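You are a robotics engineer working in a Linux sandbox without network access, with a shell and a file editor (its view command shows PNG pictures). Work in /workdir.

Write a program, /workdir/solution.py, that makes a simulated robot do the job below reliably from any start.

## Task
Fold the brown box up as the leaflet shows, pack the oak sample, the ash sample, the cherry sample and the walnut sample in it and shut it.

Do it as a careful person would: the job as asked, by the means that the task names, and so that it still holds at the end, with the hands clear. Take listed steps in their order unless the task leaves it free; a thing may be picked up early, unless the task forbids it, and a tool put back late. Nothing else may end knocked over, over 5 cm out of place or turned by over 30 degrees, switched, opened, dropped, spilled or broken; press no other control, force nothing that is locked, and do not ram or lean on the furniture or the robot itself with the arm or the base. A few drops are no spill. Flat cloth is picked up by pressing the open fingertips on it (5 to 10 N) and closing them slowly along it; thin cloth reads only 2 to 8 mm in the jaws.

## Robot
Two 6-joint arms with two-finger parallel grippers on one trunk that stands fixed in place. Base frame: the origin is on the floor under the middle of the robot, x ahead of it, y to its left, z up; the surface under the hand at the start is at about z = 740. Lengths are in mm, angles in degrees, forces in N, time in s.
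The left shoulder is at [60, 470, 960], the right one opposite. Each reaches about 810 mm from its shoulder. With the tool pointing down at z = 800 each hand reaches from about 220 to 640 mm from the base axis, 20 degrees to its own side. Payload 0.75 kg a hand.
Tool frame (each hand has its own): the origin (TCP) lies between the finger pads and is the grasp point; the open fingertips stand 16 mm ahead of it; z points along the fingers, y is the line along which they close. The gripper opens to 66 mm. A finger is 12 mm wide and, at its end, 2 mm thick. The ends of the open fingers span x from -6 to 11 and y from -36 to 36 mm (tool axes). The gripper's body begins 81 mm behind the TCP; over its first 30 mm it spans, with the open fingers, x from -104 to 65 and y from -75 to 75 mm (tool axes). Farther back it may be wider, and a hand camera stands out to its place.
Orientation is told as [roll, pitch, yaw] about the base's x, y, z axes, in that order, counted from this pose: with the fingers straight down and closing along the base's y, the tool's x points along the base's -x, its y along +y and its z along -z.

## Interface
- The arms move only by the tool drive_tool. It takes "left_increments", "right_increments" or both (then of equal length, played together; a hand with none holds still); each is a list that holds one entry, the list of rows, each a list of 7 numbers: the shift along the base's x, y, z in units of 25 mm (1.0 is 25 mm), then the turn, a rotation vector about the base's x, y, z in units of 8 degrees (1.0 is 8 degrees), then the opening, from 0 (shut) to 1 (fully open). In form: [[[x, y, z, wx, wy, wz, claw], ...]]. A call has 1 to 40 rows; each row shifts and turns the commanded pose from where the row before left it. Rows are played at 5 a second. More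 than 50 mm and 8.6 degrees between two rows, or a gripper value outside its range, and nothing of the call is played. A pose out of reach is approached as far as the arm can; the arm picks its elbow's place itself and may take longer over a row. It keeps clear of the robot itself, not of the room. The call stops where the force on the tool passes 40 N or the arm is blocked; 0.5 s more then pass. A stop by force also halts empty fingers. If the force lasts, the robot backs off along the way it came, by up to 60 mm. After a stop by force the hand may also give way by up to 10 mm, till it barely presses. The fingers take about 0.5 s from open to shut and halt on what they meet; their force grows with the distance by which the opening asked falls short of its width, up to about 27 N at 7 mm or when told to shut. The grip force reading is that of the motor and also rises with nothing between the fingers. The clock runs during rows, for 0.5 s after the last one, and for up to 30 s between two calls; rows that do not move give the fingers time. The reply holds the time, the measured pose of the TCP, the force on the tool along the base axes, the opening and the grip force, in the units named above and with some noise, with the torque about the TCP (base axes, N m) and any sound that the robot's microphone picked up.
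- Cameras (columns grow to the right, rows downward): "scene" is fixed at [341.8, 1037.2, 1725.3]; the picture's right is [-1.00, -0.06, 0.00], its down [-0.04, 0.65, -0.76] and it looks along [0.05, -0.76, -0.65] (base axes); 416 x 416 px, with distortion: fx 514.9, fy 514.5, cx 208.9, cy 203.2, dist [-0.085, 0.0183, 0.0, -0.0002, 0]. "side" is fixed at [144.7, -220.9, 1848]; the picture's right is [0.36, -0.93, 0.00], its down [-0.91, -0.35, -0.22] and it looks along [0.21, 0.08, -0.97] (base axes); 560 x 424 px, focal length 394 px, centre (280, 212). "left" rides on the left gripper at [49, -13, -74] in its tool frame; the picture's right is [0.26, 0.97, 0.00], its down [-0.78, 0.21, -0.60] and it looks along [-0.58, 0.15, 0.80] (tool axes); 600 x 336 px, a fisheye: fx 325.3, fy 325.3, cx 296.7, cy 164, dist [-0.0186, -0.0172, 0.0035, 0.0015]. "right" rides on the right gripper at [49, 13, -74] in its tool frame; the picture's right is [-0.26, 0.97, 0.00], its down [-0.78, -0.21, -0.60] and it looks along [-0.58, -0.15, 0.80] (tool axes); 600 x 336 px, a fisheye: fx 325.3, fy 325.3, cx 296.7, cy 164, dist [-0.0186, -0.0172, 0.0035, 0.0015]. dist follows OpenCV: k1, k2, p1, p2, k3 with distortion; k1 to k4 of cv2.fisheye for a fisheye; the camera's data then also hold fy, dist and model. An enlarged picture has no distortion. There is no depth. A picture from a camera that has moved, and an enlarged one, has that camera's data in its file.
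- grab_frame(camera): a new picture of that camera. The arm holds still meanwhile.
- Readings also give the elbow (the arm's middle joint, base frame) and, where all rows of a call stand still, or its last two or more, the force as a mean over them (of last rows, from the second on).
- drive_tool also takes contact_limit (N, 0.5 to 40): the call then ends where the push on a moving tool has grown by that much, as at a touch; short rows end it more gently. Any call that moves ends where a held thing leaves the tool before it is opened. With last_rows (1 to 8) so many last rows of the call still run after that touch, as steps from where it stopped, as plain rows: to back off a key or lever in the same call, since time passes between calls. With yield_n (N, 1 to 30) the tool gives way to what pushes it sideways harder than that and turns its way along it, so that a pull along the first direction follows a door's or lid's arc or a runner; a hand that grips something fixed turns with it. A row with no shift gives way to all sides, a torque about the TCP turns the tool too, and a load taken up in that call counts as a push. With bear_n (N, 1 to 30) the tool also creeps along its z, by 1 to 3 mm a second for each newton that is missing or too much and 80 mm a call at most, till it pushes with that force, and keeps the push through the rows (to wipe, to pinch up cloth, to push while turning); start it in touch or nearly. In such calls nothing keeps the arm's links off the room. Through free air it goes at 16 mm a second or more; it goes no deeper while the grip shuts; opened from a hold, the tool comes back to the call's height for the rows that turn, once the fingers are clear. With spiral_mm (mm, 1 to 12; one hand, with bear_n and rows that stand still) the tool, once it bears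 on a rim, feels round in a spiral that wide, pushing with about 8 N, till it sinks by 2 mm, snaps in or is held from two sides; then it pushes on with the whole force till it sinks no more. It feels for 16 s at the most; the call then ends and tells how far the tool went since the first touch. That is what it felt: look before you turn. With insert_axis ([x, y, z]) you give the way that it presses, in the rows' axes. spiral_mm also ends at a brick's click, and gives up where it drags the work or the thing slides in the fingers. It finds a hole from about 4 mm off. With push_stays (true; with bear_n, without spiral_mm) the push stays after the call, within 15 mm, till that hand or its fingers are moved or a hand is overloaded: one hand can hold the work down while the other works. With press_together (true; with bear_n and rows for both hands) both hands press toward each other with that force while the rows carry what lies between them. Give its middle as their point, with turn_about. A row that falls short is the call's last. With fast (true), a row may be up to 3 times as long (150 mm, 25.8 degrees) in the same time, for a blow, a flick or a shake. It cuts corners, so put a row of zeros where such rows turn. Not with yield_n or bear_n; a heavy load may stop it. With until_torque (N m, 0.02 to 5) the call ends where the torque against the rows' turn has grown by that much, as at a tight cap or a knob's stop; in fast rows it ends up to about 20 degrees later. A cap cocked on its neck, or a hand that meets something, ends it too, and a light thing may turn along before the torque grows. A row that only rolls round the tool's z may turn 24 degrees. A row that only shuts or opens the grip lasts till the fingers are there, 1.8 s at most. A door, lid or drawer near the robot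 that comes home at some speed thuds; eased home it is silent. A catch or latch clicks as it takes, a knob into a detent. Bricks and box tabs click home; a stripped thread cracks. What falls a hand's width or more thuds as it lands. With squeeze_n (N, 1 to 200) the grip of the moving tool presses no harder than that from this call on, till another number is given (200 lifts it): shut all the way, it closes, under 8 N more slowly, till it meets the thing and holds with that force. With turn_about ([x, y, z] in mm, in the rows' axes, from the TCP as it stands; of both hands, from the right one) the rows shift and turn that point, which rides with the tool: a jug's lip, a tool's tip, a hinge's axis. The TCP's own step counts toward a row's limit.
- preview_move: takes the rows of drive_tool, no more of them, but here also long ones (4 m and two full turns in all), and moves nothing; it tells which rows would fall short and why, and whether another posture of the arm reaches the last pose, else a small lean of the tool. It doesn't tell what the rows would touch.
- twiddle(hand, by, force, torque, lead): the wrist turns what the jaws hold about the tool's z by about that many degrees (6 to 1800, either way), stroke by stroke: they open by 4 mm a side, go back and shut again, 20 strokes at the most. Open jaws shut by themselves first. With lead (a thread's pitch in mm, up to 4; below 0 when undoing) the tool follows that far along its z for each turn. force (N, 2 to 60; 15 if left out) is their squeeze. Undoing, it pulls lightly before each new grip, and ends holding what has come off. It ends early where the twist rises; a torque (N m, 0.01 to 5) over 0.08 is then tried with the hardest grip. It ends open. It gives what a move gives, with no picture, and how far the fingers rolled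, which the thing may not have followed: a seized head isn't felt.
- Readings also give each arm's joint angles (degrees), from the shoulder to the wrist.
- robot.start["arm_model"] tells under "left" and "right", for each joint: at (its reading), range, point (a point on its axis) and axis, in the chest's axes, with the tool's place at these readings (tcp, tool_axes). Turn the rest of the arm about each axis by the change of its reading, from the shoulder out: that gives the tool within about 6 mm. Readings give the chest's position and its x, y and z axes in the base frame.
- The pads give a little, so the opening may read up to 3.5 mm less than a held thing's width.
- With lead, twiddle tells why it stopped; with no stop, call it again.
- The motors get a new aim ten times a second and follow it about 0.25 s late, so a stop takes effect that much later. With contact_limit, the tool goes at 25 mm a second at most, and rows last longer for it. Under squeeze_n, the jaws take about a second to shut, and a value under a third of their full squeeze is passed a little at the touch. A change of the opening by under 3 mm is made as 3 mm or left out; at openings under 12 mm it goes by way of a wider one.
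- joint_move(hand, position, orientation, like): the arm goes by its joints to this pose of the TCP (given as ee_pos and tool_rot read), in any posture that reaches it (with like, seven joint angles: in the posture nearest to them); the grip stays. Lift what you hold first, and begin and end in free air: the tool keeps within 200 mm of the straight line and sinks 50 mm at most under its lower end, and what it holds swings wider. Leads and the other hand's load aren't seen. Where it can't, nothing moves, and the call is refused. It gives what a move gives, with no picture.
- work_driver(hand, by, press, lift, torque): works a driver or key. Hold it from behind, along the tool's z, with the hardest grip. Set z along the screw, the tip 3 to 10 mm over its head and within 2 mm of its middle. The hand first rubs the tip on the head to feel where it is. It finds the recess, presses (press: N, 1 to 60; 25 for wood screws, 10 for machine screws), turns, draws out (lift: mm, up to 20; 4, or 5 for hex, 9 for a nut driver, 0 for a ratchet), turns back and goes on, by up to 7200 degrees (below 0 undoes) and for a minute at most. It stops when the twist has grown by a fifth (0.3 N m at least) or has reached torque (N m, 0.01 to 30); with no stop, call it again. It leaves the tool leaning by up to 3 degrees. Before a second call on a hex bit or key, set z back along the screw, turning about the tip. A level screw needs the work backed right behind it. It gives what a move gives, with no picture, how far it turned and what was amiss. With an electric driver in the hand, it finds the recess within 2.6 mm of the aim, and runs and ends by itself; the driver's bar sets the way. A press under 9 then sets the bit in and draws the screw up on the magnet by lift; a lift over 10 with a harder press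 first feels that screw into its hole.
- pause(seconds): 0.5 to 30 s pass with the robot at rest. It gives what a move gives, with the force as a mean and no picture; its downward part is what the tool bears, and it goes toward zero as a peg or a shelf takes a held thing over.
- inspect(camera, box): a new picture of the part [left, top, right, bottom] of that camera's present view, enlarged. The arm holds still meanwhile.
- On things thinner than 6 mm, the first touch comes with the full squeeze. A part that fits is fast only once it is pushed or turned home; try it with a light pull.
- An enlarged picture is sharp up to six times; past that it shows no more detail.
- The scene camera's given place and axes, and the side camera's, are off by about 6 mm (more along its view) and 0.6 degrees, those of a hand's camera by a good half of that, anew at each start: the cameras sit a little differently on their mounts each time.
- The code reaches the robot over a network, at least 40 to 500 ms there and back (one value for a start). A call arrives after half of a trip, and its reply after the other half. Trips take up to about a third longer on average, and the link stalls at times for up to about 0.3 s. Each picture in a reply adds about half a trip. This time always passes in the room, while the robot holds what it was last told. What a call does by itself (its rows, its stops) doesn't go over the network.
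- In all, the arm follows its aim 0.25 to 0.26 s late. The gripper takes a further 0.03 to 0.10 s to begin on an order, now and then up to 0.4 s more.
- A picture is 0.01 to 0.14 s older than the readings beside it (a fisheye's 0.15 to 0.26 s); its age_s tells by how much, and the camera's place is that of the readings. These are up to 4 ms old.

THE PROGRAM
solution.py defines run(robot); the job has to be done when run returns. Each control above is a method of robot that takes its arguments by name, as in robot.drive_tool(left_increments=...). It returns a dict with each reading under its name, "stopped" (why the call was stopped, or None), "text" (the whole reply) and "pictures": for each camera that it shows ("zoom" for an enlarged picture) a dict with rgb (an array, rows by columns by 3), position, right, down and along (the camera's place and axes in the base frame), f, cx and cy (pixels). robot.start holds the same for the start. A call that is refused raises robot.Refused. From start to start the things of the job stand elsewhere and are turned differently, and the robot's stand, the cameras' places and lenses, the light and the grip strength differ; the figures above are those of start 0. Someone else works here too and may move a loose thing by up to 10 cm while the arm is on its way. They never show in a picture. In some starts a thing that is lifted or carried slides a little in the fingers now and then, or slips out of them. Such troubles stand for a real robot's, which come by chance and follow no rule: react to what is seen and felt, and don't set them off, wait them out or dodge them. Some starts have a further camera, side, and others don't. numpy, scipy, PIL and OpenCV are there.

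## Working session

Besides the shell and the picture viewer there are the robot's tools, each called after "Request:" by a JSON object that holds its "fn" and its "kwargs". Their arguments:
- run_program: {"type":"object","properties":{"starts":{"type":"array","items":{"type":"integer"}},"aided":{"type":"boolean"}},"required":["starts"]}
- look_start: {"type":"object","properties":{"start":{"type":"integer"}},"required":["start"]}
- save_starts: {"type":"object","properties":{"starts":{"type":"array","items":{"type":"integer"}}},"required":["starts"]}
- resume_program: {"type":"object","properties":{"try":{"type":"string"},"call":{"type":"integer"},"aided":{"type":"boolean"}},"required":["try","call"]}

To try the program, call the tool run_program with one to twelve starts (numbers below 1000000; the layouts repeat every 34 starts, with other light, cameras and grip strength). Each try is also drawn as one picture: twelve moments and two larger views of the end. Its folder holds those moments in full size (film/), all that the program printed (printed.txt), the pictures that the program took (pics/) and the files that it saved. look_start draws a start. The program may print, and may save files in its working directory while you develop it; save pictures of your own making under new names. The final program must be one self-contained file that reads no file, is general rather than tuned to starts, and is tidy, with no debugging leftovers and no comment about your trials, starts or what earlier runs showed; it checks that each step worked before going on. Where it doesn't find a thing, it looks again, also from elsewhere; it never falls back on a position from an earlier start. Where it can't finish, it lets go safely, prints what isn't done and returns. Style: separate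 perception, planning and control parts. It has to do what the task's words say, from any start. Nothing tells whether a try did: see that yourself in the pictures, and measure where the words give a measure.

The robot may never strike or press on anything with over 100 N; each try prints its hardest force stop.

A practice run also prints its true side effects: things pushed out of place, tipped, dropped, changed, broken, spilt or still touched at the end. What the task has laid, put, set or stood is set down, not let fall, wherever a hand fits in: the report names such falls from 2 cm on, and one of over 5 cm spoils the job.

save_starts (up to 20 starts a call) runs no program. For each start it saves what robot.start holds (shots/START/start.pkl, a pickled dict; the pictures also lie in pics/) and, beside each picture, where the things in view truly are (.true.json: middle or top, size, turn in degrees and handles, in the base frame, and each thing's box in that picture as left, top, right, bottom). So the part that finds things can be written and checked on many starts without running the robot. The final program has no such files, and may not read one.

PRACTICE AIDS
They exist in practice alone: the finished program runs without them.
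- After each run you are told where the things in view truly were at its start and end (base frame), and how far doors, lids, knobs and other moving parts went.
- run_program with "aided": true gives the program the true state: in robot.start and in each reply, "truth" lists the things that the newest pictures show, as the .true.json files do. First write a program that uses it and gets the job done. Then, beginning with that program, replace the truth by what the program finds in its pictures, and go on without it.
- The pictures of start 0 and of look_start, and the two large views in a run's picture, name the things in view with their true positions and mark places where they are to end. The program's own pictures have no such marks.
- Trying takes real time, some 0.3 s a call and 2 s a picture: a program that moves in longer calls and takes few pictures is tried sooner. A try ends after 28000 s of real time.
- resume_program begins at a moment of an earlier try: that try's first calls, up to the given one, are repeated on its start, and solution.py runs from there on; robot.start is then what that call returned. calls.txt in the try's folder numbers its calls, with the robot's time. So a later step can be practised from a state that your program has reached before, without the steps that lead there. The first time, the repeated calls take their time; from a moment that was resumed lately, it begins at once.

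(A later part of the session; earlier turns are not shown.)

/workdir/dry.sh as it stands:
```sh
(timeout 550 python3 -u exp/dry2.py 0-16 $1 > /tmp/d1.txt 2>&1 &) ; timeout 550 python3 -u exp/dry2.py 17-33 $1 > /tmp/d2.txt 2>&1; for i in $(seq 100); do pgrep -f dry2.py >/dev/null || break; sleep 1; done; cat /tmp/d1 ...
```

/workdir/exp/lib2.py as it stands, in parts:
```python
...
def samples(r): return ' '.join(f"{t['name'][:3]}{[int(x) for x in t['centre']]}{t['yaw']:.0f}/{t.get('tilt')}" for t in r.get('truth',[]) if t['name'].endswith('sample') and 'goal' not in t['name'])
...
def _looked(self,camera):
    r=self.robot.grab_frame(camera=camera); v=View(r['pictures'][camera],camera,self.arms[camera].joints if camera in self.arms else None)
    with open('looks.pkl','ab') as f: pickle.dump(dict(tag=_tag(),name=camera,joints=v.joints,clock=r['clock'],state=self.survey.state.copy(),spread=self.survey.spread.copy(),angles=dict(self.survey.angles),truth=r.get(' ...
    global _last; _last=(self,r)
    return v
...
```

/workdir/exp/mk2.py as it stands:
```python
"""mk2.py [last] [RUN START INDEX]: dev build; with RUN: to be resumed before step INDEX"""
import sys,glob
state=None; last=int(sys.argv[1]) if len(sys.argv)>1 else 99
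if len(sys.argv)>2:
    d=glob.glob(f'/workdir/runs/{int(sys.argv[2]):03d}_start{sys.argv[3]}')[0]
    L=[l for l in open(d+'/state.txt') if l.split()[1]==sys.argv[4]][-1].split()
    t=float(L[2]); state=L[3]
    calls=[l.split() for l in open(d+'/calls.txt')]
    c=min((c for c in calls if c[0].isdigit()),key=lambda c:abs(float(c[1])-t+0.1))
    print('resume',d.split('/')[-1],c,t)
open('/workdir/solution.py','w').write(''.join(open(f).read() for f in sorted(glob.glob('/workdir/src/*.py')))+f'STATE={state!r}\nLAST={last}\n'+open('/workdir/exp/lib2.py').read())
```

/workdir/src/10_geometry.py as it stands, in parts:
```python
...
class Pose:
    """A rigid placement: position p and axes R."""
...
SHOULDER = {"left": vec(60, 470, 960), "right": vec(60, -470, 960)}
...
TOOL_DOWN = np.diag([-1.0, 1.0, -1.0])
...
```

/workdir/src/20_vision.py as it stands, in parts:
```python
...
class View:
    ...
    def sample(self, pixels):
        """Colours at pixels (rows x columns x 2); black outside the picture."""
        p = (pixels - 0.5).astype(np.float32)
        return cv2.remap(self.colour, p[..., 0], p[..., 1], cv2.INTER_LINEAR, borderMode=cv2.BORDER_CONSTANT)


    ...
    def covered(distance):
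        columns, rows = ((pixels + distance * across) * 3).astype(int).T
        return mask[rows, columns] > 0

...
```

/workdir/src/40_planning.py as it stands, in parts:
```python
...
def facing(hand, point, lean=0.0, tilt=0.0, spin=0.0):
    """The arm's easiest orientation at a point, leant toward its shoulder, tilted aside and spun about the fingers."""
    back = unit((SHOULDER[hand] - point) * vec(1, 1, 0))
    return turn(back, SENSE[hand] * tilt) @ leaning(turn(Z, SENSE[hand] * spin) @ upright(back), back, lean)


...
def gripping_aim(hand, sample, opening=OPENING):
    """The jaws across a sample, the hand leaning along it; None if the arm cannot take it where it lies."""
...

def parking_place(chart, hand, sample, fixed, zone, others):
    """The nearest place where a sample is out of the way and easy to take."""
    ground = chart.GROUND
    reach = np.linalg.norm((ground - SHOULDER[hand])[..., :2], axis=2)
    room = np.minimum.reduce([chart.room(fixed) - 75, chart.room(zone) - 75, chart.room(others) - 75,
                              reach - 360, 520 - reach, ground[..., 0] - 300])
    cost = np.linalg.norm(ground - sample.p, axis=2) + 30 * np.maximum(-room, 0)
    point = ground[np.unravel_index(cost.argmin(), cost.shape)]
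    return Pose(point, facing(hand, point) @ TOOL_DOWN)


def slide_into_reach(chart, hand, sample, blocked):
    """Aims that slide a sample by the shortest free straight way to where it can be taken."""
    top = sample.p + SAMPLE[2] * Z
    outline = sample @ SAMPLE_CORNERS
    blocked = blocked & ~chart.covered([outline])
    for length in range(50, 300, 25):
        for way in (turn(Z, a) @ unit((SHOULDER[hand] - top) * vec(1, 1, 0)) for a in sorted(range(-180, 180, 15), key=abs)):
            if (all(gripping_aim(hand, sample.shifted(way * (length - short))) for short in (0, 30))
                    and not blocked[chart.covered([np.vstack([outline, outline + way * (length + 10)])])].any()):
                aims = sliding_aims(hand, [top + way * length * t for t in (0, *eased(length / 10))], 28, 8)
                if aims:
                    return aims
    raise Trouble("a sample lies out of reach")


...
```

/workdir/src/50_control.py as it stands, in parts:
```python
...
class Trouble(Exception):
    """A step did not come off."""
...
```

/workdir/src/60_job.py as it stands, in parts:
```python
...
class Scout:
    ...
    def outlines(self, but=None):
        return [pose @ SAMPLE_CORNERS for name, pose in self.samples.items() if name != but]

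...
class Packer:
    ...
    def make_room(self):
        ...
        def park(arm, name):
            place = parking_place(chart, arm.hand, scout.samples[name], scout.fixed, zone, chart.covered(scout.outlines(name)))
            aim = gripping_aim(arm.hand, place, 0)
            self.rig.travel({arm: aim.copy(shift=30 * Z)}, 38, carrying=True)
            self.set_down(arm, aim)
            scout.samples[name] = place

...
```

```bash
cd /workdir && python3 - <<'EOF'
p='/workdir/src/40_planning.py'; s=open(p).read()
a=s.index("def parking_place("); b=s.index("def slide_into_reach(")
s=s[:a]+'''def parking_place(chart, hand, sample, taken):
    """The nearest place, away from the cells that are taken, where a sample is easy to get at."""
    ground = chart.GROUND
    reach = np.linalg.norm((ground - SHOULDER[hand])[..., :2], axis=2)
    room = np.minimum.reduce([chart.room(taken) - 75, reach - 360, 520 - reach, ground[..., 0] - 320, 520 - ground[..., 0]])
    cost = np.linalg.norm(ground - sample.p, axis=2) + 30 * np.maximum(-room, 0)
    for point in ground.reshape(-1, 3)[np.argsort(cost, axis=None)[:600:3]]:
        place = Pose(point, facing(hand, point) @ TOOL_DOWN)
        if gripping_aim(hand, place):
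            return place
    raise Trouble("there is no room on the table")


'''+s[b:]
open(p,'w').write(s)
p='/workdir/src/60_job.py'; s=open(p).read()
s=s.replace("scout.samples[name], scout.fixed, zone, chart.covered(scout.outlines(name)))","scout.samples[name], scout.fixed | zone | chart.covered(scout.outlines(name)))")
open(p,'w').write(s)
EOF
./dry.sh 0-2; python3 exp/mk2.py
```

```text
 0 moved ['oak', [440 340], [448 380], 'ash', [ 272 -340], [ 273 -390]]
 1 slide<reach_for {'rleaf': -42} slide<reach_for {'rleaf': -49} moved ['oak', [540 252], [416 416], 'walnut', [ 656 -264], [ 520 -316]] lay_out {'rrange': 10} lay_out {'rrange': 8}
 2 _see_sample<reach_for {'rrange': 6} take<make_room {'rrange': 7} take<make_room {'rrange': 8} take<make_room {'rrange': 7} grip<take {'rrange': 7} take<make_room {'rrange': 8} moved ['oak', [388 296], [412 380], 'ash', [ 328 -484], [ 416 -524], 'cherry', [532 164], [520 332]] lay_out {'lrange': 10} lay_out {'lrange': 8}
 3 explore {'lrange': 9} slide<reach_for {'rleaf': -56} slide<reach_for {'rleaf': -63} moved ['oak', [340 356], [420 488], 'walnut', [ 668 -276], [ 622 -365]]
 4 moved ['oak', [436 376], [456 396], 'cherry', [536 300], [520 484]]
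 5 moved ['oak', [ 484 -384], [ 492 -392], 'cherry', [328 256], [420 468]]
 6 moved ['cherry', [268 172], [508 360]]
 7 moved ['cherry', [496 260], [520 332]]
 8 moved ['cherry', [504 304], [520 336]]
 9 slide<reach_for {'rpitch': 16} lift<slide {'rpitch': 16} moved ['oak', [252 380], [416 412], 'cherry', [624 328], [586 392], 'walnut', [ 544 -324], [ 496 -338]]
 10 slide<reach_for {'lleaf': -16} slide<reach_for {'lleaf': -22} moved ['cherry', [632 268], [516 448]]
 11 slide<reach_for {'rleaf': -56} slide<reach_for {'rleaf': -63} moved ['walnut', [ 672 -264], [ 616 -376]]
 12 slide<reach_for {'lleaf': -39} slide<reach_for {'lleaf': -46} slide<reach_for {'lpitch': 15, 'lleaf': -46} lift<slide {'lpitch': 15} moved ['cherry', [688 272], [607 427], 'walnut', [ 680 -392], [ 606 -401]]
 13 slide<reach_for {'lleaf': -13} moved ['ash', [ 640 -360], [ 566 -374], 'cherry', [612 176], [520 432]]
 14 moved ['cherry', [504 244], [520 324], 'walnut', [ 528 -368], [ 520 -384]]
 15 moved ['oak', [508 104], [520 364], 'cherry', [472 264], [412 380]]
 16 moved ['oak', [592 124], [488 368], 'ash', [ 548 -292], [ 512 -324]]
 17 moved ['ash', [ 464 -336], [ 504 -356], 'cherry', [252 208], [420 504]]
 18 moved ['walnut', [ 644 -356], [ 595 -366]]
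 19 moved ['walnut', [ 392 -244], [ 420 -504]]
 20 take<make_room {'rpitch': 16} grip<take {'rpitch': 16} take<make_room {'rpitch': 17} moved ['oak', [228 412], [285 461], 'ash', [ 316 -300], [ 480 -348]]
 21 slide<reach_for {'rleaf': -12} moved ['oak', [424 316], [496 364], 'ash', [ 612 -216], [ 520 -316], 'walnut', [ 276 -240], [ 404 -360]]
 22 _see_sample<reach_for {'rrange': 8} moved ['oak', [504 164], [520 332], 'ash', [ 308 -424], [ 322 -498], 'cherry', [436 240], [420 380]]
 23 moved ['oak', [568 208], [448 392], 'ash', [ 600 -236], [ 520 -316]]
 24 moved ['oak', [392 288], [488 368], 'ash', [ 396 -284], [ 404 -360]]
 25 moved ['oak', [336 476], [379 502], 'ash', [ 300 -268], [ 416 -404], 'cherry', [604 324], [507 350], 'walnut', [ 488 -316], [ 500 -324]]
 26 moved ['cherry', [428 296], [488 368], 'walnut', [ 608 -284], [ 520 -316]]
 27 _see_sample<reach_for {'lpitch': 4} TROUBLE 1 a sample lies out of reach
 28 moved ['ash', [ 532 -276], [ 520 -316], 'walnut', [ 648 -352], [ 574 -367]]
 29 moved ['oak', [492 352], [500 360], 'ash', [ 336 -304], [ 412 -388], 'cherry', [472 220], [420 448], 'walnut', [ 428 -272], [ 508 -320]]
 30 moved ['oak', [608 336], [511 360], 'cherry', [308 312], [420 428]]
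 31 moved ['oak', [416 280], [512 352], 'ash', [ 252 -440], [ 292 -469]] lay_out {'lrange': 10}
 32 moved ['oak', [312 244], [404 360]]
 33 moved ['oak', [228 308], [301 439], 'cherry', [380 360], [412 380]]
```

Request:
{"fn": "run_program", "kwargs": {"starts": [0,17,9,27], "aided": true}}

```text
start 0: the program crashed; ended at 4 s after 3 calls; force stops 0; side effects: none; picture: runs/049_start0/film.png
truly, at the start (base frame, mm): brown box middle [342.0, -49.0, 741.0], turned 9.0 degrees; oak sample middle [439.0, 334.0, 750.0], turned 92.0 degrees; brown box inside top [342.0, -47.0, 743.0], turned 9.0 degrees; ash sample middle [270.0, -350.0, 750.0], turned 50.0 degrees; cherry sample middle [660.0, 392.0, 750.0], turned 11.0 degrees; walnut sample middle [548.0, -415.0, 750.0], turned -151.0 degrees; brown box right lid wing middle [407.0, 195.0, 741.0], turned to 0.0 degrees (shut 90.0, open 0.0); brown box right back ear middle [435.0, 83.0, 741.0], turned to 0.0 degrees (shut 90.0, open 0.0); brown box lid middle [308.0, 177.0, 741.0], turned to 0.0 degrees (shut 90.0, open 0.0); brown box back wall middle [325.0, 66.0, 741.0], turned to -0.0 degrees (shut 90.0, open 0.0); brown box inner wall middle [369.0, -220.0, 741.0], turned to 0.0 degrees (shut 90.0, open 0.0); brown box wall top middle [365.0, -192.0, 741.0], turned to -0.0 degrees (shut 90.0, open 0.0); brown box front wall middle [360.0, -164.0, 741.0], turned to -0.0 degrees (shut 90.0, open 0.0); brown box right front ear middle [471.0, -148.0, 741.0], turned to -0.0 degrees (shut 90.0, open 0.0); brown box lid flap middle [291.0, 282.0, 741.0], turned to 0.0 degrees (shut 90.0, open 0.0); brown box right side middle [453.0, -32.0, 741.0], turned to 0.0 degrees (shut 90.0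, open 0.0)
truly, at the end (base frame, mm): brown box middle [342.0, -49.0, 741.0], turned 9.0 degrees; oak sample middle [439.0, 334.0, 750.0], turned 92.0 degrees; brown box inside top [342.0, -47.0, 743.0], turned 9.0 degrees; ash sample middle [270.0, -350.0, 750.0], turned 50.0 degrees; cherry sample middle [660.0, 392.0, 750.0], turned 11.0 degrees; walnut sample middle [548.0, -415.0, 750.0], turned -151.0 degrees; brown box lid middle [308.0, 177.0, 741.0], turned to 0.0 degrees (shut 90.0, open 0.0); brown box wall top middle [365.0, -192.0, 741.0], turned to -0.0 degrees (shut 90.0, open 0.0); brown box front wall middle [360.0, -164.0, 741.0], turned to -0.0 degrees (shut 90.0, open 0.0); brown box inner wall middle [369.0, -220.0, 741.0], turned to 0.0 degrees (shut 90.0, open 0.0); brown box lid flap middle [291.0, 282.0, 741.0], turned to 0.0 degrees (shut 90.0, open 0.0); brown box left front ear middle [250.0, -182.0, 741.0], turned to -0.0 degrees (shut 90.0, open 0.0); brown box right lid wing middle [407.0, 195.0, 741.0], turned to 0.0 degrees (shut 90.0, open 0.0); brown box left lid wing middle [207.0, 164.0, 741.0], turned to 0.0 degrees (shut 90.0, open 0.0); brown box back wall middle [325.0, 66.0, 741.0], turned to -0.0 degrees (shut 90.0, open 0.0); brown box right front ear middle [471.0, -148.0, 741.0], turned to -0.0 degrees (shut 90.0, open 0.0)
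truly, parts that move: brown box right lid wing turns from 90 (shut) to 0 (open) degrees: 0 at the start, 0 to 0 on the way, 0 at the end; brown box right back ear turns from 90 (shut) to 0 (open) degrees: 0 at the start, 0 to 0 on the way, 0 at the end; brown box lid turns from 90 (shut) to 0 (open) degrees: 0 at the start, 0 to 0 on the way, 0 at the end; brown box back wall turns from 90 (shut) to 0 (open) degrees: -0 at the start, -0 to -0 on the way, -0 at the end; brown box inner wall turns from 90 (shut) to 0 (open) degrees: 0 at the start, 0 to 0 on the way, 0 at the end; brown box wall top turns from 90 (shut) to 0 (open) degrees: -0 at the start, -0 to -0 on the way, -0 at the end; brown box front wall turns from 90 (shut) to 0 (open) degrees: -0 at the start, -0 to -0 on the way, -0 at the end; brown box right front ear turns from 90 (shut) to 0 (open) degrees: -0 at the start, -0 to -0 on the way, -0 at the end
Traceback (most recent call last):
  File "solution.py", line 1596, in run
    print(f"END real {time.time()-t0:.0f} clock {r['clock']:.0f}",angles(r),samples(r))
                                                 ~^^^^^^^^^
KeyError: 'clock'

start 17: the program crashed; ended at 4 s after 3 calls; force stops 0; side effects: none; picture: runs/049_start17/film.png
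truly, at the start (base frame, mm): brown box middle [338.0, -18.0, 741.0], turned 167.0 degrees; oak sample middle [486.0, 413.0, 750.0], turned 109.0 degrees; brown box inside top [337.0, -19.0, 743.0], turned 167.0 degrees; ash sample middle [461.0, -334.0, 750.0], turned -145.0 degrees; cherry sample middle [246.0, 212.0, 750.0], turned 1.0 degrees; walnut sample middle [447.0, -457.0, 750.0], turned 121.0 degrees; brown box left back ear middle [421.0, -156.0, 741.0], turned to 0.0 degrees (shut 90.0, open 0.0); brown box back wall middle [312.0, -132.0, 741.0], turned to -0.0 degrees (shut 90.0, open 0.0); brown box left lid wing middle [386.0, -266.0, 741.0], turned to 0.0 degrees (shut 90.0, open 0.0); brown box lid middle [287.0, -240.0, 741.0], turned to 0.0 degrees (shut 90.0, open 0.0); brown box left side middle [447.0, -42.0, 741.0], turned to 0.0 degrees (shut 90.0, open 0.0); brown box right back ear middle [203.0, -106.0, 741.0], turned to 0.0 degrees (shut 90.0, open 0.0); brown box wall top middle [370.0, 124.0, 741.0], turned to -0.0 degrees (shut 90.0, open 0.0); brown box right lid wing middle [188.0, -221.0, 741.0], turned to 0.0 degrees (shut 90.0, open 0.0); brown box inner wall middle [376.0, 151.0, 741.0], turned to 0.0 degrees (shut 90.0, open 0.0); brown box front wall middle [363.0, 96.0, 741.0], turned to -0.0 degrees (shut 90.0, open 0.0)
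truly, at the end (base frame, mm): brown box middle [338.0, -18.0, 741.0], turned 167.0 degrees; oak sample middle [486.0, 413.0, 750.0], turned 109.0 degrees; brown box inside top [337.0, -19.0, 743.0], turned 167.0 degrees; ash sample middle [461.0, -334.0, 750.0], turned -145.0 degrees; cherry sample middle [246.0, 212.0, 750.0], turned 1.0 degrees; walnut sample middle [447.0, -457.0, 750.0], turned 121.0 degrees; brown box lid middle [287.0, -240.0, 741.0], turned to 0.0 degrees (shut 90.0, open 0.0); brown box inner wall middle [376.0, 151.0, 741.0], turned to 0.0 degrees (shut 90.0, open 0.0); brown box wall top middle [370.0, 124.0, 741.0], turned to -0.0 degrees (shut 90.0, open 0.0); brown box lid flap middle [264.0, -345.0, 741.0], turned to 0.0 degrees (shut 90.0, open 0.0); brown box left lid wing middle [386.0, -266.0, 741.0], turned to 0.0 degrees (shut 90.0, open 0.0); brown box right front ear middle [255.0, 122.0, 741.0], turned to -0.0 degrees (shut 90.0, open 0.0); brown box front wall middle [363.0, 96.0, 741.0], turned to -0.0 degrees (shut 90.0, open 0.0); brown box right lid wing middle [188.0, -221.0, 741.0], turned to 0.0 degrees (shut 90.0, open 0.0); brown box back wall middle [312.0, -132.0, 741.0], turned to -0.0 degrees (shut 90.0, open 0.0); brown box left back ear middle [421.0, -156.0, 741.0], turned to 0.0 degrees (shut 90.0, open 0.0)
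truly, parts that move: brown box left back ear turns from 90 (shut) to 0 (open) degrees: 0 at the start, 0 to 0 on the way, 0 at the end; brown box back wall turns from 90 (shut) to 0 (open) degrees: -0 at the start, -0 to -0 on the way, -0 at the end; brown box left lid wing turns from 90 (shut) to 0 (open) degrees: 0 at the start, 0 to 0 on the way, 0 at the end; brown box lid turns from 90 (shut) to 0 (open) degrees: 0 at the start, 0 to 0 on the way, 0 at the end; brown box left side turns from 90 (shut) to 0 (open) degrees: 0 at the start, 0 to 0 on the way, 0 at the end; brown box right back ear turns from 90 (shut) to 0 (open) degrees: 0 at the start, 0 to 0 on the way, 0 at the end; brown box wall top turns from 90 (shut) to 0 (open) degrees: -0 at the start, -0 to -0 on the way, -0 at the end; brown box right lid wing turns from 90 (shut) to 0 (open) degrees: 0 at the start, 0 to 0 on the way, 0 at the end
Traceback (most recent call last):
  File "solution.py", line 1596, in run
    print(f"END real {time.time()-t0:.0f} clock {r['clock']:.0f}",angles(r),samples(r))
                                                 ~^^^^^^^^^
KeyError: 'clock'

start 9: the program crashed; ended at 4 s after 3 calls; force stops 0; side effects: none; picture: runs/049_start9/film.png
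truly, at the start (base frame, mm): brown box middle [366.0, -12.0, 741.0], turned -4.0 degrees; oak sample middle [249.0, 384.0, 750.0], turned 12.0 degrees; brown box inside top [366.0, -10.0, 743.0], turned -4.0 degrees; ash sample middle [355.0, -348.0, 750.0], turned 64.0 degrees; cherry sample middle [621.0, 335.0, 750.0], turned -127.0 degrees; walnut sample middle [545.0, -318.0, 750.0], turned -18.0 degrees; brown box left front ear middle [246.0, -121.0, 741.0], turned to -0.0 degrees (shut 90.0, open 0.0); brown box left back ear middle [263.0, 113.0, 741.0], turned to 0.0 degrees (shut 90.0, open 0.0); brown box front wall middle [357.0, -128.0, 741.0], turned to -0.0 degrees (shut 90.0, open 0.0); brown box wall top middle [355.0, -156.0, 741.0], turned to -0.0 degrees (shut 90.0, open 0.0); brown box left side middle [255.0, -3.0, 741.0], turned to 0.0 degrees (shut 90.0, open 0.0); brown box inner wall middle [353.0, -184.0, 741.0], turned to 0.0 degrees (shut 90.0, open 0.0); brown box back wall middle [375.0, 105.0, 741.0], turned to -0.0 degrees (shut 90.0, open 0.0); brown box left lid wing middle [282.0, 227.0, 741.0], turned to 0.0 degrees (shut 90.0, open 0.0); brown box lid middle [383.0, 216.0, 741.0], turned to 0.0 degrees (shut 90.0, open 0.0); brown box right front ear middle [468.0, -137.0, 741.0], turned to -0.0 degrees (shut 90.0, open 0.0)
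truly, at the end (base frame, mm): brown box middle [366.0, -12.0, 741.0], turned -4.0 degrees; oak sample middle [249.0, 384.0, 750.0], turned 12.0 degrees; brown box inside top [366.0, -10.0, 743.0], turned -4.0 degrees; ash sample middle [355.0, -348.0, 750.0], turned 64.0 degrees; cherry sample middle [621.0, 335.0, 750.0], turned -127.0 degrees; walnut sample middle [545.0, -318.0, 750.0], turned -18.0 degrees; brown box inner wall middle [353.0, -184.0, 741.0], turned to 0.0 degrees (shut 90.0, open 0.0); brown box wall top middle [355.0, -156.0, 741.0], turned to -0.0 degrees (shut 90.0, open 0.0); brown box front wall middle [357.0, -128.0, 741.0], turned to -0.0 degrees (shut 90.0, open 0.0); brown box lid middle [383.0, 216.0, 741.0], turned to 0.0 degrees (shut 90.0, open 0.0); brown box left lid wing middle [282.0, 227.0, 741.0], turned to 0.0 degrees (shut 90.0, open 0.0); brown box left front ear middle [246.0, -121.0, 741.0], turned to -0.0 degrees (shut 90.0, open 0.0); brown box lid flap middle [391.0, 323.0, 741.0], turned to 0.0 degrees (shut 90.0, open 0.0); brown box right front ear middle [468.0, -137.0, 741.0], turned to -0.0 degrees (shut 90.0, open 0.0); brown box back wall middle [375.0, 105.0, 741.0], turned to -0.0 degrees (shut 90.0, open 0.0); brown box right lid wing middle [485.0, 212.0, 741.0], turned to 0.0 degrees (shut 90.0, open 0.0)
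truly, parts that move: brown box left front ear turns from 90 (shut) to 0 (open) degrees: -0 at the start, -0 to -0 on the way, -0 at the end; brown box left back ear turns from 90 (shut) to 0 (open) degrees: 0 at the start, 0 to 0 on the way, 0 at the end; brown box front wall turns from 90 (shut) to 0 (open) degrees: -0 at the start, -0 to -0 on the way, -0 at the end; brown box wall top turns from 90 (shut) to 0 (open) degrees: -0 at the start, -0 to -0 on the way, -0 at the end; brown box left side turns from 90 (shut) to 0 (open) degrees: 0 at the start, 0 to 0 on the way, 0 at the end; brown box inner wall turns from 90 (shut) to 0 (open) degrees: 0 at the start, 0 to 0 on the way, 0 at the end; brown box back wall turns from 90 (shut) to 0 (open) degrees: -0 at the start, -0 to -0 on the way, -0 at the end; brown box left lid wing turns from 90 (shut) to 0 (open) degrees: 0 at the start, 0 to 0 on the way, 0 at the end
Traceback (most recent call last):
  File "solution.py", line 1596, in run
    print(f"END real {time.time()-t0:.0f} clock {r['clock']:.0f}",angles(r),samples(r))
                                                 ~^^^^^^^^^
KeyError: 'clock'

start 27: the program crashed; ended at 6 s after 3 calls; force stops 0; side effects: none; picture: runs/049_start27/film.png
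truly, at the start (base frame, mm): brown box middle [364.0, -130.0, 741.0], turned 2.0 degrees; oak sample middle [492.0, 322.0, 750.0], turned 173.0 degrees; brown box inside top [364.0, -128.0, 743.0], turned 2.0 degrees; ash sample middle [328.0, -609.0, 750.0], turned -107.0 degrees; cherry sample middle [625.0, 69.0, 750.0], turned -129.0 degrees; walnut sample middle [361.0, -402.0, 750.0], turned -53.0 degrees; brown box left lid wing middle [256.0, 99.0, 741.0], turned to 0.0 degrees (shut 90.0, open 0.0); brown box left back ear middle [249.0, -16.0, 741.0], turned to 0.0 degrees (shut 90.0, open 0.0); brown box lid middle [358.0, 99.0, 741.0], turned to 0.0 degrees (shut 90.0, open 0.0); brown box back wall middle [361.0, -13.0, 741.0], turned to -0.0 degrees (shut 90.0, open 0.0); brown box inner wall middle [368.0, -303.0, 741.0], turned to 0.0 degrees (shut 90.0, open 0.0); brown box wall top middle [368.0, -275.0, 741.0], turned to -0.0 degrees (shut 90.0, open 0.0); brown box front wall middle [367.0, -246.0, 741.0], turned to -0.0 degrees (shut 90.0, open 0.0); brown box left front ear middle [255.0, -250.0, 741.0], turned to -0.0 degrees (shut 90.0, open 0.0); brown box lid flap middle [355.0, 205.0, 741.0], turned to 0.0 degrees (shut 90.0, open 0.0); brown box right lid wing middle [459.0, 105.0, 741.0], turned to 0.0 degrees (shut 90.0, open 0.0)
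truly, at the end (base frame, mm): brown box middle [364.0, -130.0, 741.0], turned 2.0 degrees; oak sample middle [492.0, 322.0, 750.0], turned 173.0 degrees; brown box inside top [364.0, -128.0, 743.0], turned 2.0 degrees; ash sample middle [328.0, -609.0, 750.0], turned -107.0 degrees; cherry sample middle [625.0, 69.0, 750.0], turned -129.0 degrees; walnut sample middle [361.0, -402.0, 750.0], turned -53.0 degrees; brown box wall top middle [368.0, -275.0, 741.0], turned to -0.0 degrees (shut 90.0, open 0.0); brown box front wall middle [367.0, -246.0, 741.0], turned to -0.0 degrees (shut 90.0, open 0.0); brown box lid flap middle [355.0, 205.0, 741.0], turned to 0.0 degrees (shut 90.0, open 0.0); brown box inner wall middle [368.0, -303.0, 741.0], turned to 0.0 degrees (shut 90.0, open 0.0); brown box left front ear middle [255.0, -250.0, 741.0], turned to -0.0 degrees (shut 90.0, open 0.0); brown box lid middle [358.0, 99.0, 741.0], turned to 0.0 degrees (shut 90.0, open 0.0); brown box left lid wing middle [256.0, 99.0, 741.0], turned to 0.0 degrees (shut 90.0, open 0.0); brown box right front ear middle [478.0, -244.0, 741.0], turned to -0.0 degrees (shut 90.0, open 0.0); brown box left side middle [252.0, -133.0, 741.0], turned to 0.0 degrees (shut 90.0, open 0.0); brown box right lid wing middle [459.0, 105.0, 741.0], turned to 0.0 degrees (shut 90.0, open 0.0)
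truly, parts that move: brown box left lid wing turns from 90 (shut) to 0 (open) degrees: 0 at the start, 0 to 0 on the way, 0 at the end; brown box left back ear turns from 90 (shut) to 0 (open) degrees: 0 at the start, 0 to 0 on the way, 0 at the end; brown box lid turns from 90 (shut) to 0 (open) degrees: 0 at the start, 0 to 0 on the way, 0 at the end; brown box back wall turns from 90 (shut) to 0 (open) degrees: -0 at the start, -0 to -0 on the way, -0 at the end; brown box inner wall turns from 90 (shut) to 0 (open) degrees: 0 at the start, 0 to 0 on the way, 0 at the end; brown box wall top turns from 90 (shut) to 0 (open) degrees: -0 at the start, -0 to -0 on the way, -0 at the end; brown box front wall turns from 90 (shut) to 0 (open) degrees: -0 at the start, -0 to -0 on the way, -0 at the end; brown box left front ear turns from 90 (shut) to 0 (open) degrees: -0 at the start, -0 to -0 on the way, -0 at the end
Traceback (most recent call last):
  File "solution.py", line 1596, in run
    print(f"END real {time.time()-t0:.0f} clock {r['clock']:.0f}",angles(r),samples(r))
                                                 ~^^^^^^^^^
KeyError: 'clock'
```

```bash
cd /workdir; ls runs | tail -5; for d in $(ls -d runs/* | tail -4); do echo $d; grep "^==\|FAILED\|^END\|STOP\|offsets" $d/out.txt | cut -c1-250; done
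```

```text
048_start0
049_start0
049_start17
049_start27
049_start9
runs/049_start0
== 0 finding the box and the samples real 0 oak[439, 334, 750]92/0 ash[270, -350, 750]50/0 che[660, 392, 750]11/0 wal[548, -415, 750]-151/0
FAILED 0 finding the box and the samples KeyError('clock') Traceback (most recent call last):
runs/049_start17
== 0 finding the box and the samples real 0 oak[486, 413, 750]109/0 ash[461, -334, 750]-145/0 che[246, 212, 750]1/0 wal[447, -457, 750]121/0
FAILED 0 finding the box and the samples KeyError('clock') Traceback (most recent call last):
runs/049_start27
== 0 finding the box and the samples real 0 oak[492, 322, 750]173/0 ash[328, -609, 750]-107/0 che[625, 69, 750]-129/0 wal[361, -402, 750]-53/0
FAILED 0 finding the box and the samples KeyError('clock') Traceback (most recent call last):
runs/049_start9
== 0 finding the box and the samples real 0 oak[249, 384, 750]12/0 ash[355, -348, 750]64/0 che[621, 335, 750]-127/0 wal[545, -318, 750]-18/0
FAILED 0 finding the box and the samples KeyError('clock') Traceback (most recent call last):
```

```bash
cd /workdir && sed -i "s/joints=v.joints,clock=r\['clock'\]/joints=v.joints,clock=self.reply['clock']/; s/clock {r\['clock'\]:.0f}\",angles(r)/clock {rig.reply['clock']:.0f}\",angles(r)/" exp/lib2.py && python3 exp/mk2.py && cat > sum.sh <<'EOF'
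# sum.sh RUN: step summary of all starts of a run
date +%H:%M; for d in /workdir/runs/$(printf %03d $1)_*; do echo "$(basename $d): $(grep -c . $d/out.txt) lines; last step: $(grep '^==' $d/out.txt | tail -1 | cut -c1-50)"; grep "FAILED\|^END\|^STOP" $d/out.txt | cut -c1-250; done
EOF
chmod +x sum.sh
```

```text
(no output)
```

Request:
{"fn": "run_program", "kwargs": {"starts": [0,17,9], "aided": true}}

```text
start 0: the program ran to its end; ended at 814 s after 361 calls; force stops 0; side effects: none; picture: runs/050_start0/film.png
truly, at the start (base frame, mm): brown box middle [342.0, -49.0, 741.0], turned 9.0 degrees; oak sample middle [439.0, 334.0, 750.0], turned 92.0 degrees; brown box inside top [342.0, -47.0, 743.0], turned 9.0 degrees; ash sample middle [270.0, -350.0, 750.0], turned 50.0 degrees; cherry sample middle [660.0, 392.0, 750.0], turned 11.0 degrees; walnut sample middle [548.0, -415.0, 750.0], turned -151.0 degrees; brown box right lid wing middle [407.0, 195.0, 741.0], turned to 0.0 degrees (shut 90.0, open 0.0); brown box right back ear middle [435.0, 83.0, 741.0], turned to 0.0 degrees (shut 90.0, open 0.0); brown box lid middle [308.0, 177.0, 741.0], turned to 0.0 degrees (shut 90.0, open 0.0); brown box back wall middle [325.0, 66.0, 741.0], turned to -0.0 degrees (shut 90.0, open 0.0); brown box inner wall middle [369.0, -220.0, 741.0], turned to 0.0 degrees (shut 90.0, open 0.0); brown box wall top middle [365.0, -192.0, 741.0], turned to -0.0 degrees (shut 90.0, open 0.0); brown box front wall middle [360.0, -164.0, 741.0], turned to -0.0 degrees (shut 90.0, open 0.0); brown box right front ear middle [471.0, -148.0, 741.0], turned to -0.0 degrees (shut 90.0, open 0.0); brown box lid flap middle [291.0, 282.0, 741.0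], turned to 0.0 degrees (shut 90.0, open 0.0); brown box right side middle [453.0, -32.0, 741.0], turned to 0.0 degrees (shut 90.0, open 0.0)
truly, at the end (base frame, mm): brown box middle [401.0, -52.0, 741.0], turned 2.0 degrees; oak sample middle [429.0, 0.0, 753.0], turned 92.0 degrees; brown box inside top [401.0, -50.0, 743.0], turned 2.0 degrees; ash sample middle [432.0, -81.0, 753.0], turned -88.0 degrees; cherry sample middle [369.0, -4.0, 753.0], turned -87.0 degrees; walnut sample middle [371.0, -89.0, 753.0], turned -88.0 degrees; brown box wall top middle [404.0, -140.0, 792.0], turned to 85.9 degrees (shut 90.0, open 0.0); brown box back wall middle [397.0, 41.0, 767.0], turned to 87.5 degrees (shut 90.0, open 0.0); brown box lid flap middle [403.0, -132.0, 771.0], turned to 87.2 degrees (shut 90.0, open 0.0); brown box inner wall middle [404.0, -137.0, 767.0], turned to 93.2 degrees (shut 90.0, open 0.0); brown box front wall middle [404.0, -144.0, 767.0], turned to 89.4 degrees (shut 90.0, open 0.0); brown box right back ear middle [456.0, 38.0, 767.0], turned to 89.5 degrees (shut 90.0, open 0.0); brown box left back ear middle [339.0, 34.0, 767.0], turned to 89.5 degrees (shut 90.0, open 0.0); brown box lid middle [400.0, -45.0, 792.0], turned to 92.4 degrees (shut 90.0, open 0.0); brown box right front ear middle [461.0, -138.0, 767.0], turned to 89.6 degrees (shut 90.0, open 0.0); brown box left front ear middle [346.0, -142.0, 767.0], turned to 89.6 degrees (shut 90.0, open 0.0)
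truly, parts that move: brown box right lid wing turns from 90 (shut) to 0 (open) degrees: 0 at the start, 0 to 170.7 on the way, 98.3 at the end; brown box right back ear turns from 90 (shut) to 0 (open) degrees: 0 at the start, -0.6 to 150.3 on the way, 89.5 at the end; brown box lid turns from 90 (shut) to 0 (open) degrees: 0 at the start, -1.1 to 92.4 on the way, 92.4 at the end; brown box back wall turns from 90 (shut) to 0 (open) degrees: -0 at the start, -0.2 to 90.5 on the way, 87.5 at the end; brown box inner wall turns from 90 (shut) to 0 (open) degrees: 0 at the start, -0.2 to 108.7 on the way, 93.2 at the end; brown box wall top turns from 90 (shut) to 0 (open) degrees: -0 at the start, -0 to 86.2 on the way, 85.9 at the end; brown box front wall turns from 90 (shut) to 0 (open) degrees: -0 at the start, -0.2 to 91.3 on the way, 89.4 at the end; brown box right front ear turns from 90 (shut) to 0 (open) degrees: -0 at the start, -0.6 to 147.3 on the way, 89.6 at the end

start 17: the program ran to its end; ended at 120 s after 77 calls; force stops 0; side effects: sample box is still touched; picture: runs/050_start17/film.png
truly, at the start (base frame, mm): brown box middle [338.0, -18.0, 741.0], turned 167.0 degrees; oak sample middle [486.0, 413.0, 750.0], turned 109.0 degrees; brown box inside top [337.0, -19.0, 743.0], turned 167.0 degrees; ash sample middle [461.0, -334.0, 750.0], turned -145.0 degrees; cherry sample middle [246.0, 212.0, 750.0], turned 1.0 degrees; walnut sample middle [447.0, -457.0, 750.0], turned 121.0 degrees; brown box left back ear middle [421.0, -156.0, 741.0], turned to 0.0 degrees (shut 90.0, open 0.0); brown box back wall middle [312.0, -132.0, 741.0], turned to -0.0 degrees (shut 90.0, open 0.0); brown box left lid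 wing middle [386.0, -266.0, 741.0], turned to 0.0 degrees (shut 90.0, open 0.0); brown box lid middle [287.0, -240.0, 741.0], turned to 0.0 degrees (shut 90.0, open 0.0); brown box left side middle [447.0, -42.0, 741.0], turned to 0.0 degrees (shut 90.0, open 0.0); brown box right back ear middle [203.0, -106.0, 741.0], turned to 0.0 degrees (shut 90.0, open 0.0); brown box wall top middle [370.0, 124.0, 741.0], turned to -0.0 degrees (shut 90.0, open 0.0); brown box right lid wing middle [188.0, -221.0, 741.0], turned to 0.0 degrees (shut 90.0, open 0.0); brown box inner wall middle [376.0, 151.0, 741.0], turned to 0.0 degrees (shut 90.0, open 0.0); brown box front wall middle [363.0, 96.0, 741.0], turned to -0.0 degrees (shut 90.0, open 0.0)
truly, at the end (base frame, mm): brown box middle [399.0, 49.0, 741.0], turned 176.0 degrees; oak sample middle [486.0, 413.0, 750.0], turned 109.0 degrees; brown box inside top [399.0, 48.0, 743.0], turned 176.0 degrees; ash sample middle [493.0, -357.0, 750.0], turned -166.0 degrees; cherry sample middle [396.0, 359.0, 750.0], turned -19.0 degrees; walnut sample middle [447.0, -457.0, 750.0], turned 121.0 degrees; brown box back wall middle [390.0, -67.0, 741.0], turned to 0.1 degrees (shut 90.0, open 0.0); brown box left back ear middle [501.0, -75.0, 742.0], turned to 0.1 degrees (shut 90.0, open 0.0); brown box right back ear middle [279.0, -58.0, 742.0], turned to 0.1 degrees (shut 90.0, open 0.0); brown box left side middle [510.0, 41.0, 742.0], turned to 0.2 degrees (shut 90.0, open 0.0); brown box right side middle [288.0, 58.0, 742.0], turned to 0.2 degrees (shut 90.0, open 0.0); brown box lid middle [381.0, -178.0, 741.0], turned to -0.1 degrees (shut 90.0, open 0.0); brown box left lid wing middle [482.0, -189.0, 742.0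], turned to 0.3 degrees (shut 90.0, open 0.0); brown box right lid wing middle [280.0, -174.0, 742.0], turned to 0.5 degrees (shut 90.0, open 0.0); brown box wall top middle [410.0, 194.0, 742.0], turned to 0.1 degrees (shut 90.0, open 0.0); brown box inner wall middle [412.0, 222.0, 742.0], turned to 0.0 degrees (shut 90.0, open 0.0)
truly, parts that move: brown box left back ear turns from 90 (shut) to 0 (open) degrees: 0 at the start, 0 to 0.1 on the way, 0.1 at the end; brown box back wall turns from 90 (shut) to 0 (open) degrees: -0 at the start, -0.2 to 0.1 on the way, 0.1 at the end; brown box left lid wing turns from 90 (shut) to 0 (open) degrees: 0 at the start, 0 to 0.3 on the way, 0.3 at the end; brown box lid turns from 90 (shut) to 0 (open) degrees: 0 at the start, -0.1 to 0.2 on the way, -0.1 at the end; brown box left side turns from 90 (shut) to 0 (open) degrees: 0 at the start, 0 to 0.2 on the way, 0.2 at the end; brown box right back ear turns from 90 (shut) to 0 (open) degrees: 0 at the start, 0 to 0.1 on the way, 0.1 at the end; brown box wall top turns from 90 (shut) to 0 (open) degrees: -0 at the start, -0 to 0.1 on the way, 0.1 at the end; brown box right lid wing turns from 90 (shut) to 0 (open) degrees: 0 at the start, 0 to 0.5 on the way, 0.5 at the end

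start 9: the program ran to its end; ended at 339 s after 153 calls; force stops 0; side effects: sample box is still touched; picture: runs/050_start9/film.png
truly, at the start (base frame, mm): brown box middle [366.0, -12.0, 741.0], turned -4.0 degrees; oak sample middle [249.0, 384.0, 750.0], turned 12.0 degrees; brown box inside top [366.0, -10.0, 743.0], turned -4.0 degrees; ash sample middle [355.0, -348.0, 750.0], turned 64.0 degrees; cherry sample middle [621.0, 335.0, 750.0], turned -127.0 degrees; walnut sample middle [545.0, -318.0, 750.0], turned -18.0 degrees; brown box left front ear middle [246.0, -121.0, 741.0], turned to -0.0 degrees (shut 90.0, open 0.0); brown box left back ear middle [263.0, 113.0, 741.0], turned to 0.0 degrees (shut 90.0, open 0.0); brown box front wall middle [357.0, -128.0, 741.0], turned to -0.0 degrees (shut 90.0, open 0.0); brown box wall top middle [355.0, -156.0, 741.0], turned to -0.0 degrees (shut 90.0, open 0.0); brown box left side middle [255.0, -3.0, 741.0], turned to 0.0 degrees (shut 90.0, open 0.0); brown box inner wall middle [353.0, -184.0, 741.0], turned to 0.0 degrees (shut 90.0, open 0.0); brown box back wall middle [375.0, 105.0, 741.0], turned to -0.0 degrees (shut 90.0, open 0.0); brown box left lid wing middle [282.0, 227.0, 741.0], turned to 0.0 degrees (shut 90.0, open 0.0); brown box lid middle [383.0, 216.0, 741.0], turned to 0.0 degrees (shut 90.0, open 0.0); brown box right front ear middle [468.0, -137.0, 741.0], turned to -0.0 degrees (shut 90.0, open 0.0)
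truly, at the end (base frame, mm): brown box middle [387.0, -54.0, 741.0], turned 0.0 degrees; oak sample middle [310.0, 428.0, 750.0], turned 12.0 degrees; brown box inside top [387.0, -53.0, 743.0], turned 0.0 degrees; ash sample middle [355.0, -348.0, 750.0], turned 64.0 degrees; cherry sample middle [570.0, 423.0, 750.0], turned -126.0 degrees; walnut sample middle [545.0, -318.0, 750.0], turned -18.0 degrees; brown box back wall middle [387.0, 63.0, 742.0], turned to 0.3 degrees (shut 90.0, open 0.0); brown box inner wall middle [386.0, -227.0, 743.0], turned to 1.1 degrees (shut 90.0, open 0.0); brown box wall top middle [386.0, -199.0, 742.0], turned to 1.4 degrees (shut 90.0, open 0.0); brown box front wall middle [386.0, -171.0, 741.0], turned to -0.0 degrees (shut 90.0, open 0.0); brown box right back ear middle [479.0, 62.0, 766.0], turned to -1.1 degrees (shut 90.0, open 0.0); brown box left back ear middle [296.0, 62.0, 766.0], turned to -0.9 degrees (shut 90.0, open 0.0); brown box right front ear middle [449.0, -145.0, 772.0], turned to 85.3 degrees (shut 90.0, open 0.0); brown box left front ear middle [323.0, -147.0, 772.0], turned to 79.8 degrees (shut 90.0, open 0.0); brown box right side middle [478.0, -55.0, 766.0], turned to 78.7 degrees (shut 90.0, open 0.0); brown box left side middle [295.0, -54.0, 766.0], turned to 79.1 degrees (shut 90.0, open 0.0)
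truly, parts that move: brown box left front ear turns from 90 (shut) to 0 (open) degrees: -0 at the start, -3 to 138.6 on the way, 79.8 at the end; brown box left back ear turns from 90 (shut) to 0 (open) degrees: 0 at the start, -3 to 0.1 on the way, -0.9 at the end; brown box front wall turns from 90 (shut) to 0 (open) degrees: -0 at the start, -0.2 to 0.1 on the way, -0 at the end; brown box wall top turns from 90 (shut) to 0 (open) degrees: -0 at the start, -0 to 1.8 on the way, 1.4 at the end; brown box left side turns from 90 (shut) to 0 (open) degrees: 0 at the start, 0 to 136 on the way, 79.1 at the end; brown box inner wall turns from 90 (shut) to 0 (open) degrees: 0 at the start, 0 to 1.1 on the way, 1.1 at the end; brown box back wall turns from 90 (shut) to 0 (open) degrees: -0 at the start, -0.1 to 0.4 on the way, 0.3 at the end; brown box left lid wing turns from 90 (shut) to 0 (open) degrees: 0 at the start, 0 to 0.2 on the way, 0.2 at the end
```

```bash
cd /workdir && ./sum.sh 50
```

```text
14:32
050_start0: 333 lines; last step: == 13 shutting the box real 608 oak[430, -1, 753]9
STOP stopped in row 3 (right hand): the held thing left the tool; the commanded pose is now the measured one []
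END real 672 clock 813 wt=86 bw=88 lf=87 iw=93 fw=89 rbe=90 lbe=90 l=92 rfe=90 lfe=90 oak[429, 0, 753]92/0 ash[432, -81, 753]-88/0 che[369, -4, 753]-87/0 wal[371, -89, 753]-88/0
050_start17: 74 lines; last step: == 3 raising the sides real 91 oak[486, 413, 750]1
FAILED 3 raising the sides Trouble('the left hand has no way to [524.  94. 798.]') 
END real 97 clock 120  oak[486, 413, 750]109/0 ash[493, -357, 750]-166/0 che[396, 359, 750]-19/0 wal[447, -457, 750]121/0
050_start9: 144 lines; last step: == 5 rolling the front wall real 211 oak[310, 428,
FAILED 5 rolling the front wall Trouble('the inner wall does not come off the table') 
END real 278 clock 338 iw=1 wt=1 rbe=-1 rfe=85 lfe=80 rs=79 ls=79 oak[310, 428, 750]12/0 ash[355, -348, 750]64/0 che[570, 423, 750]-126/0 wal[545, -318, 750]-18/0
```

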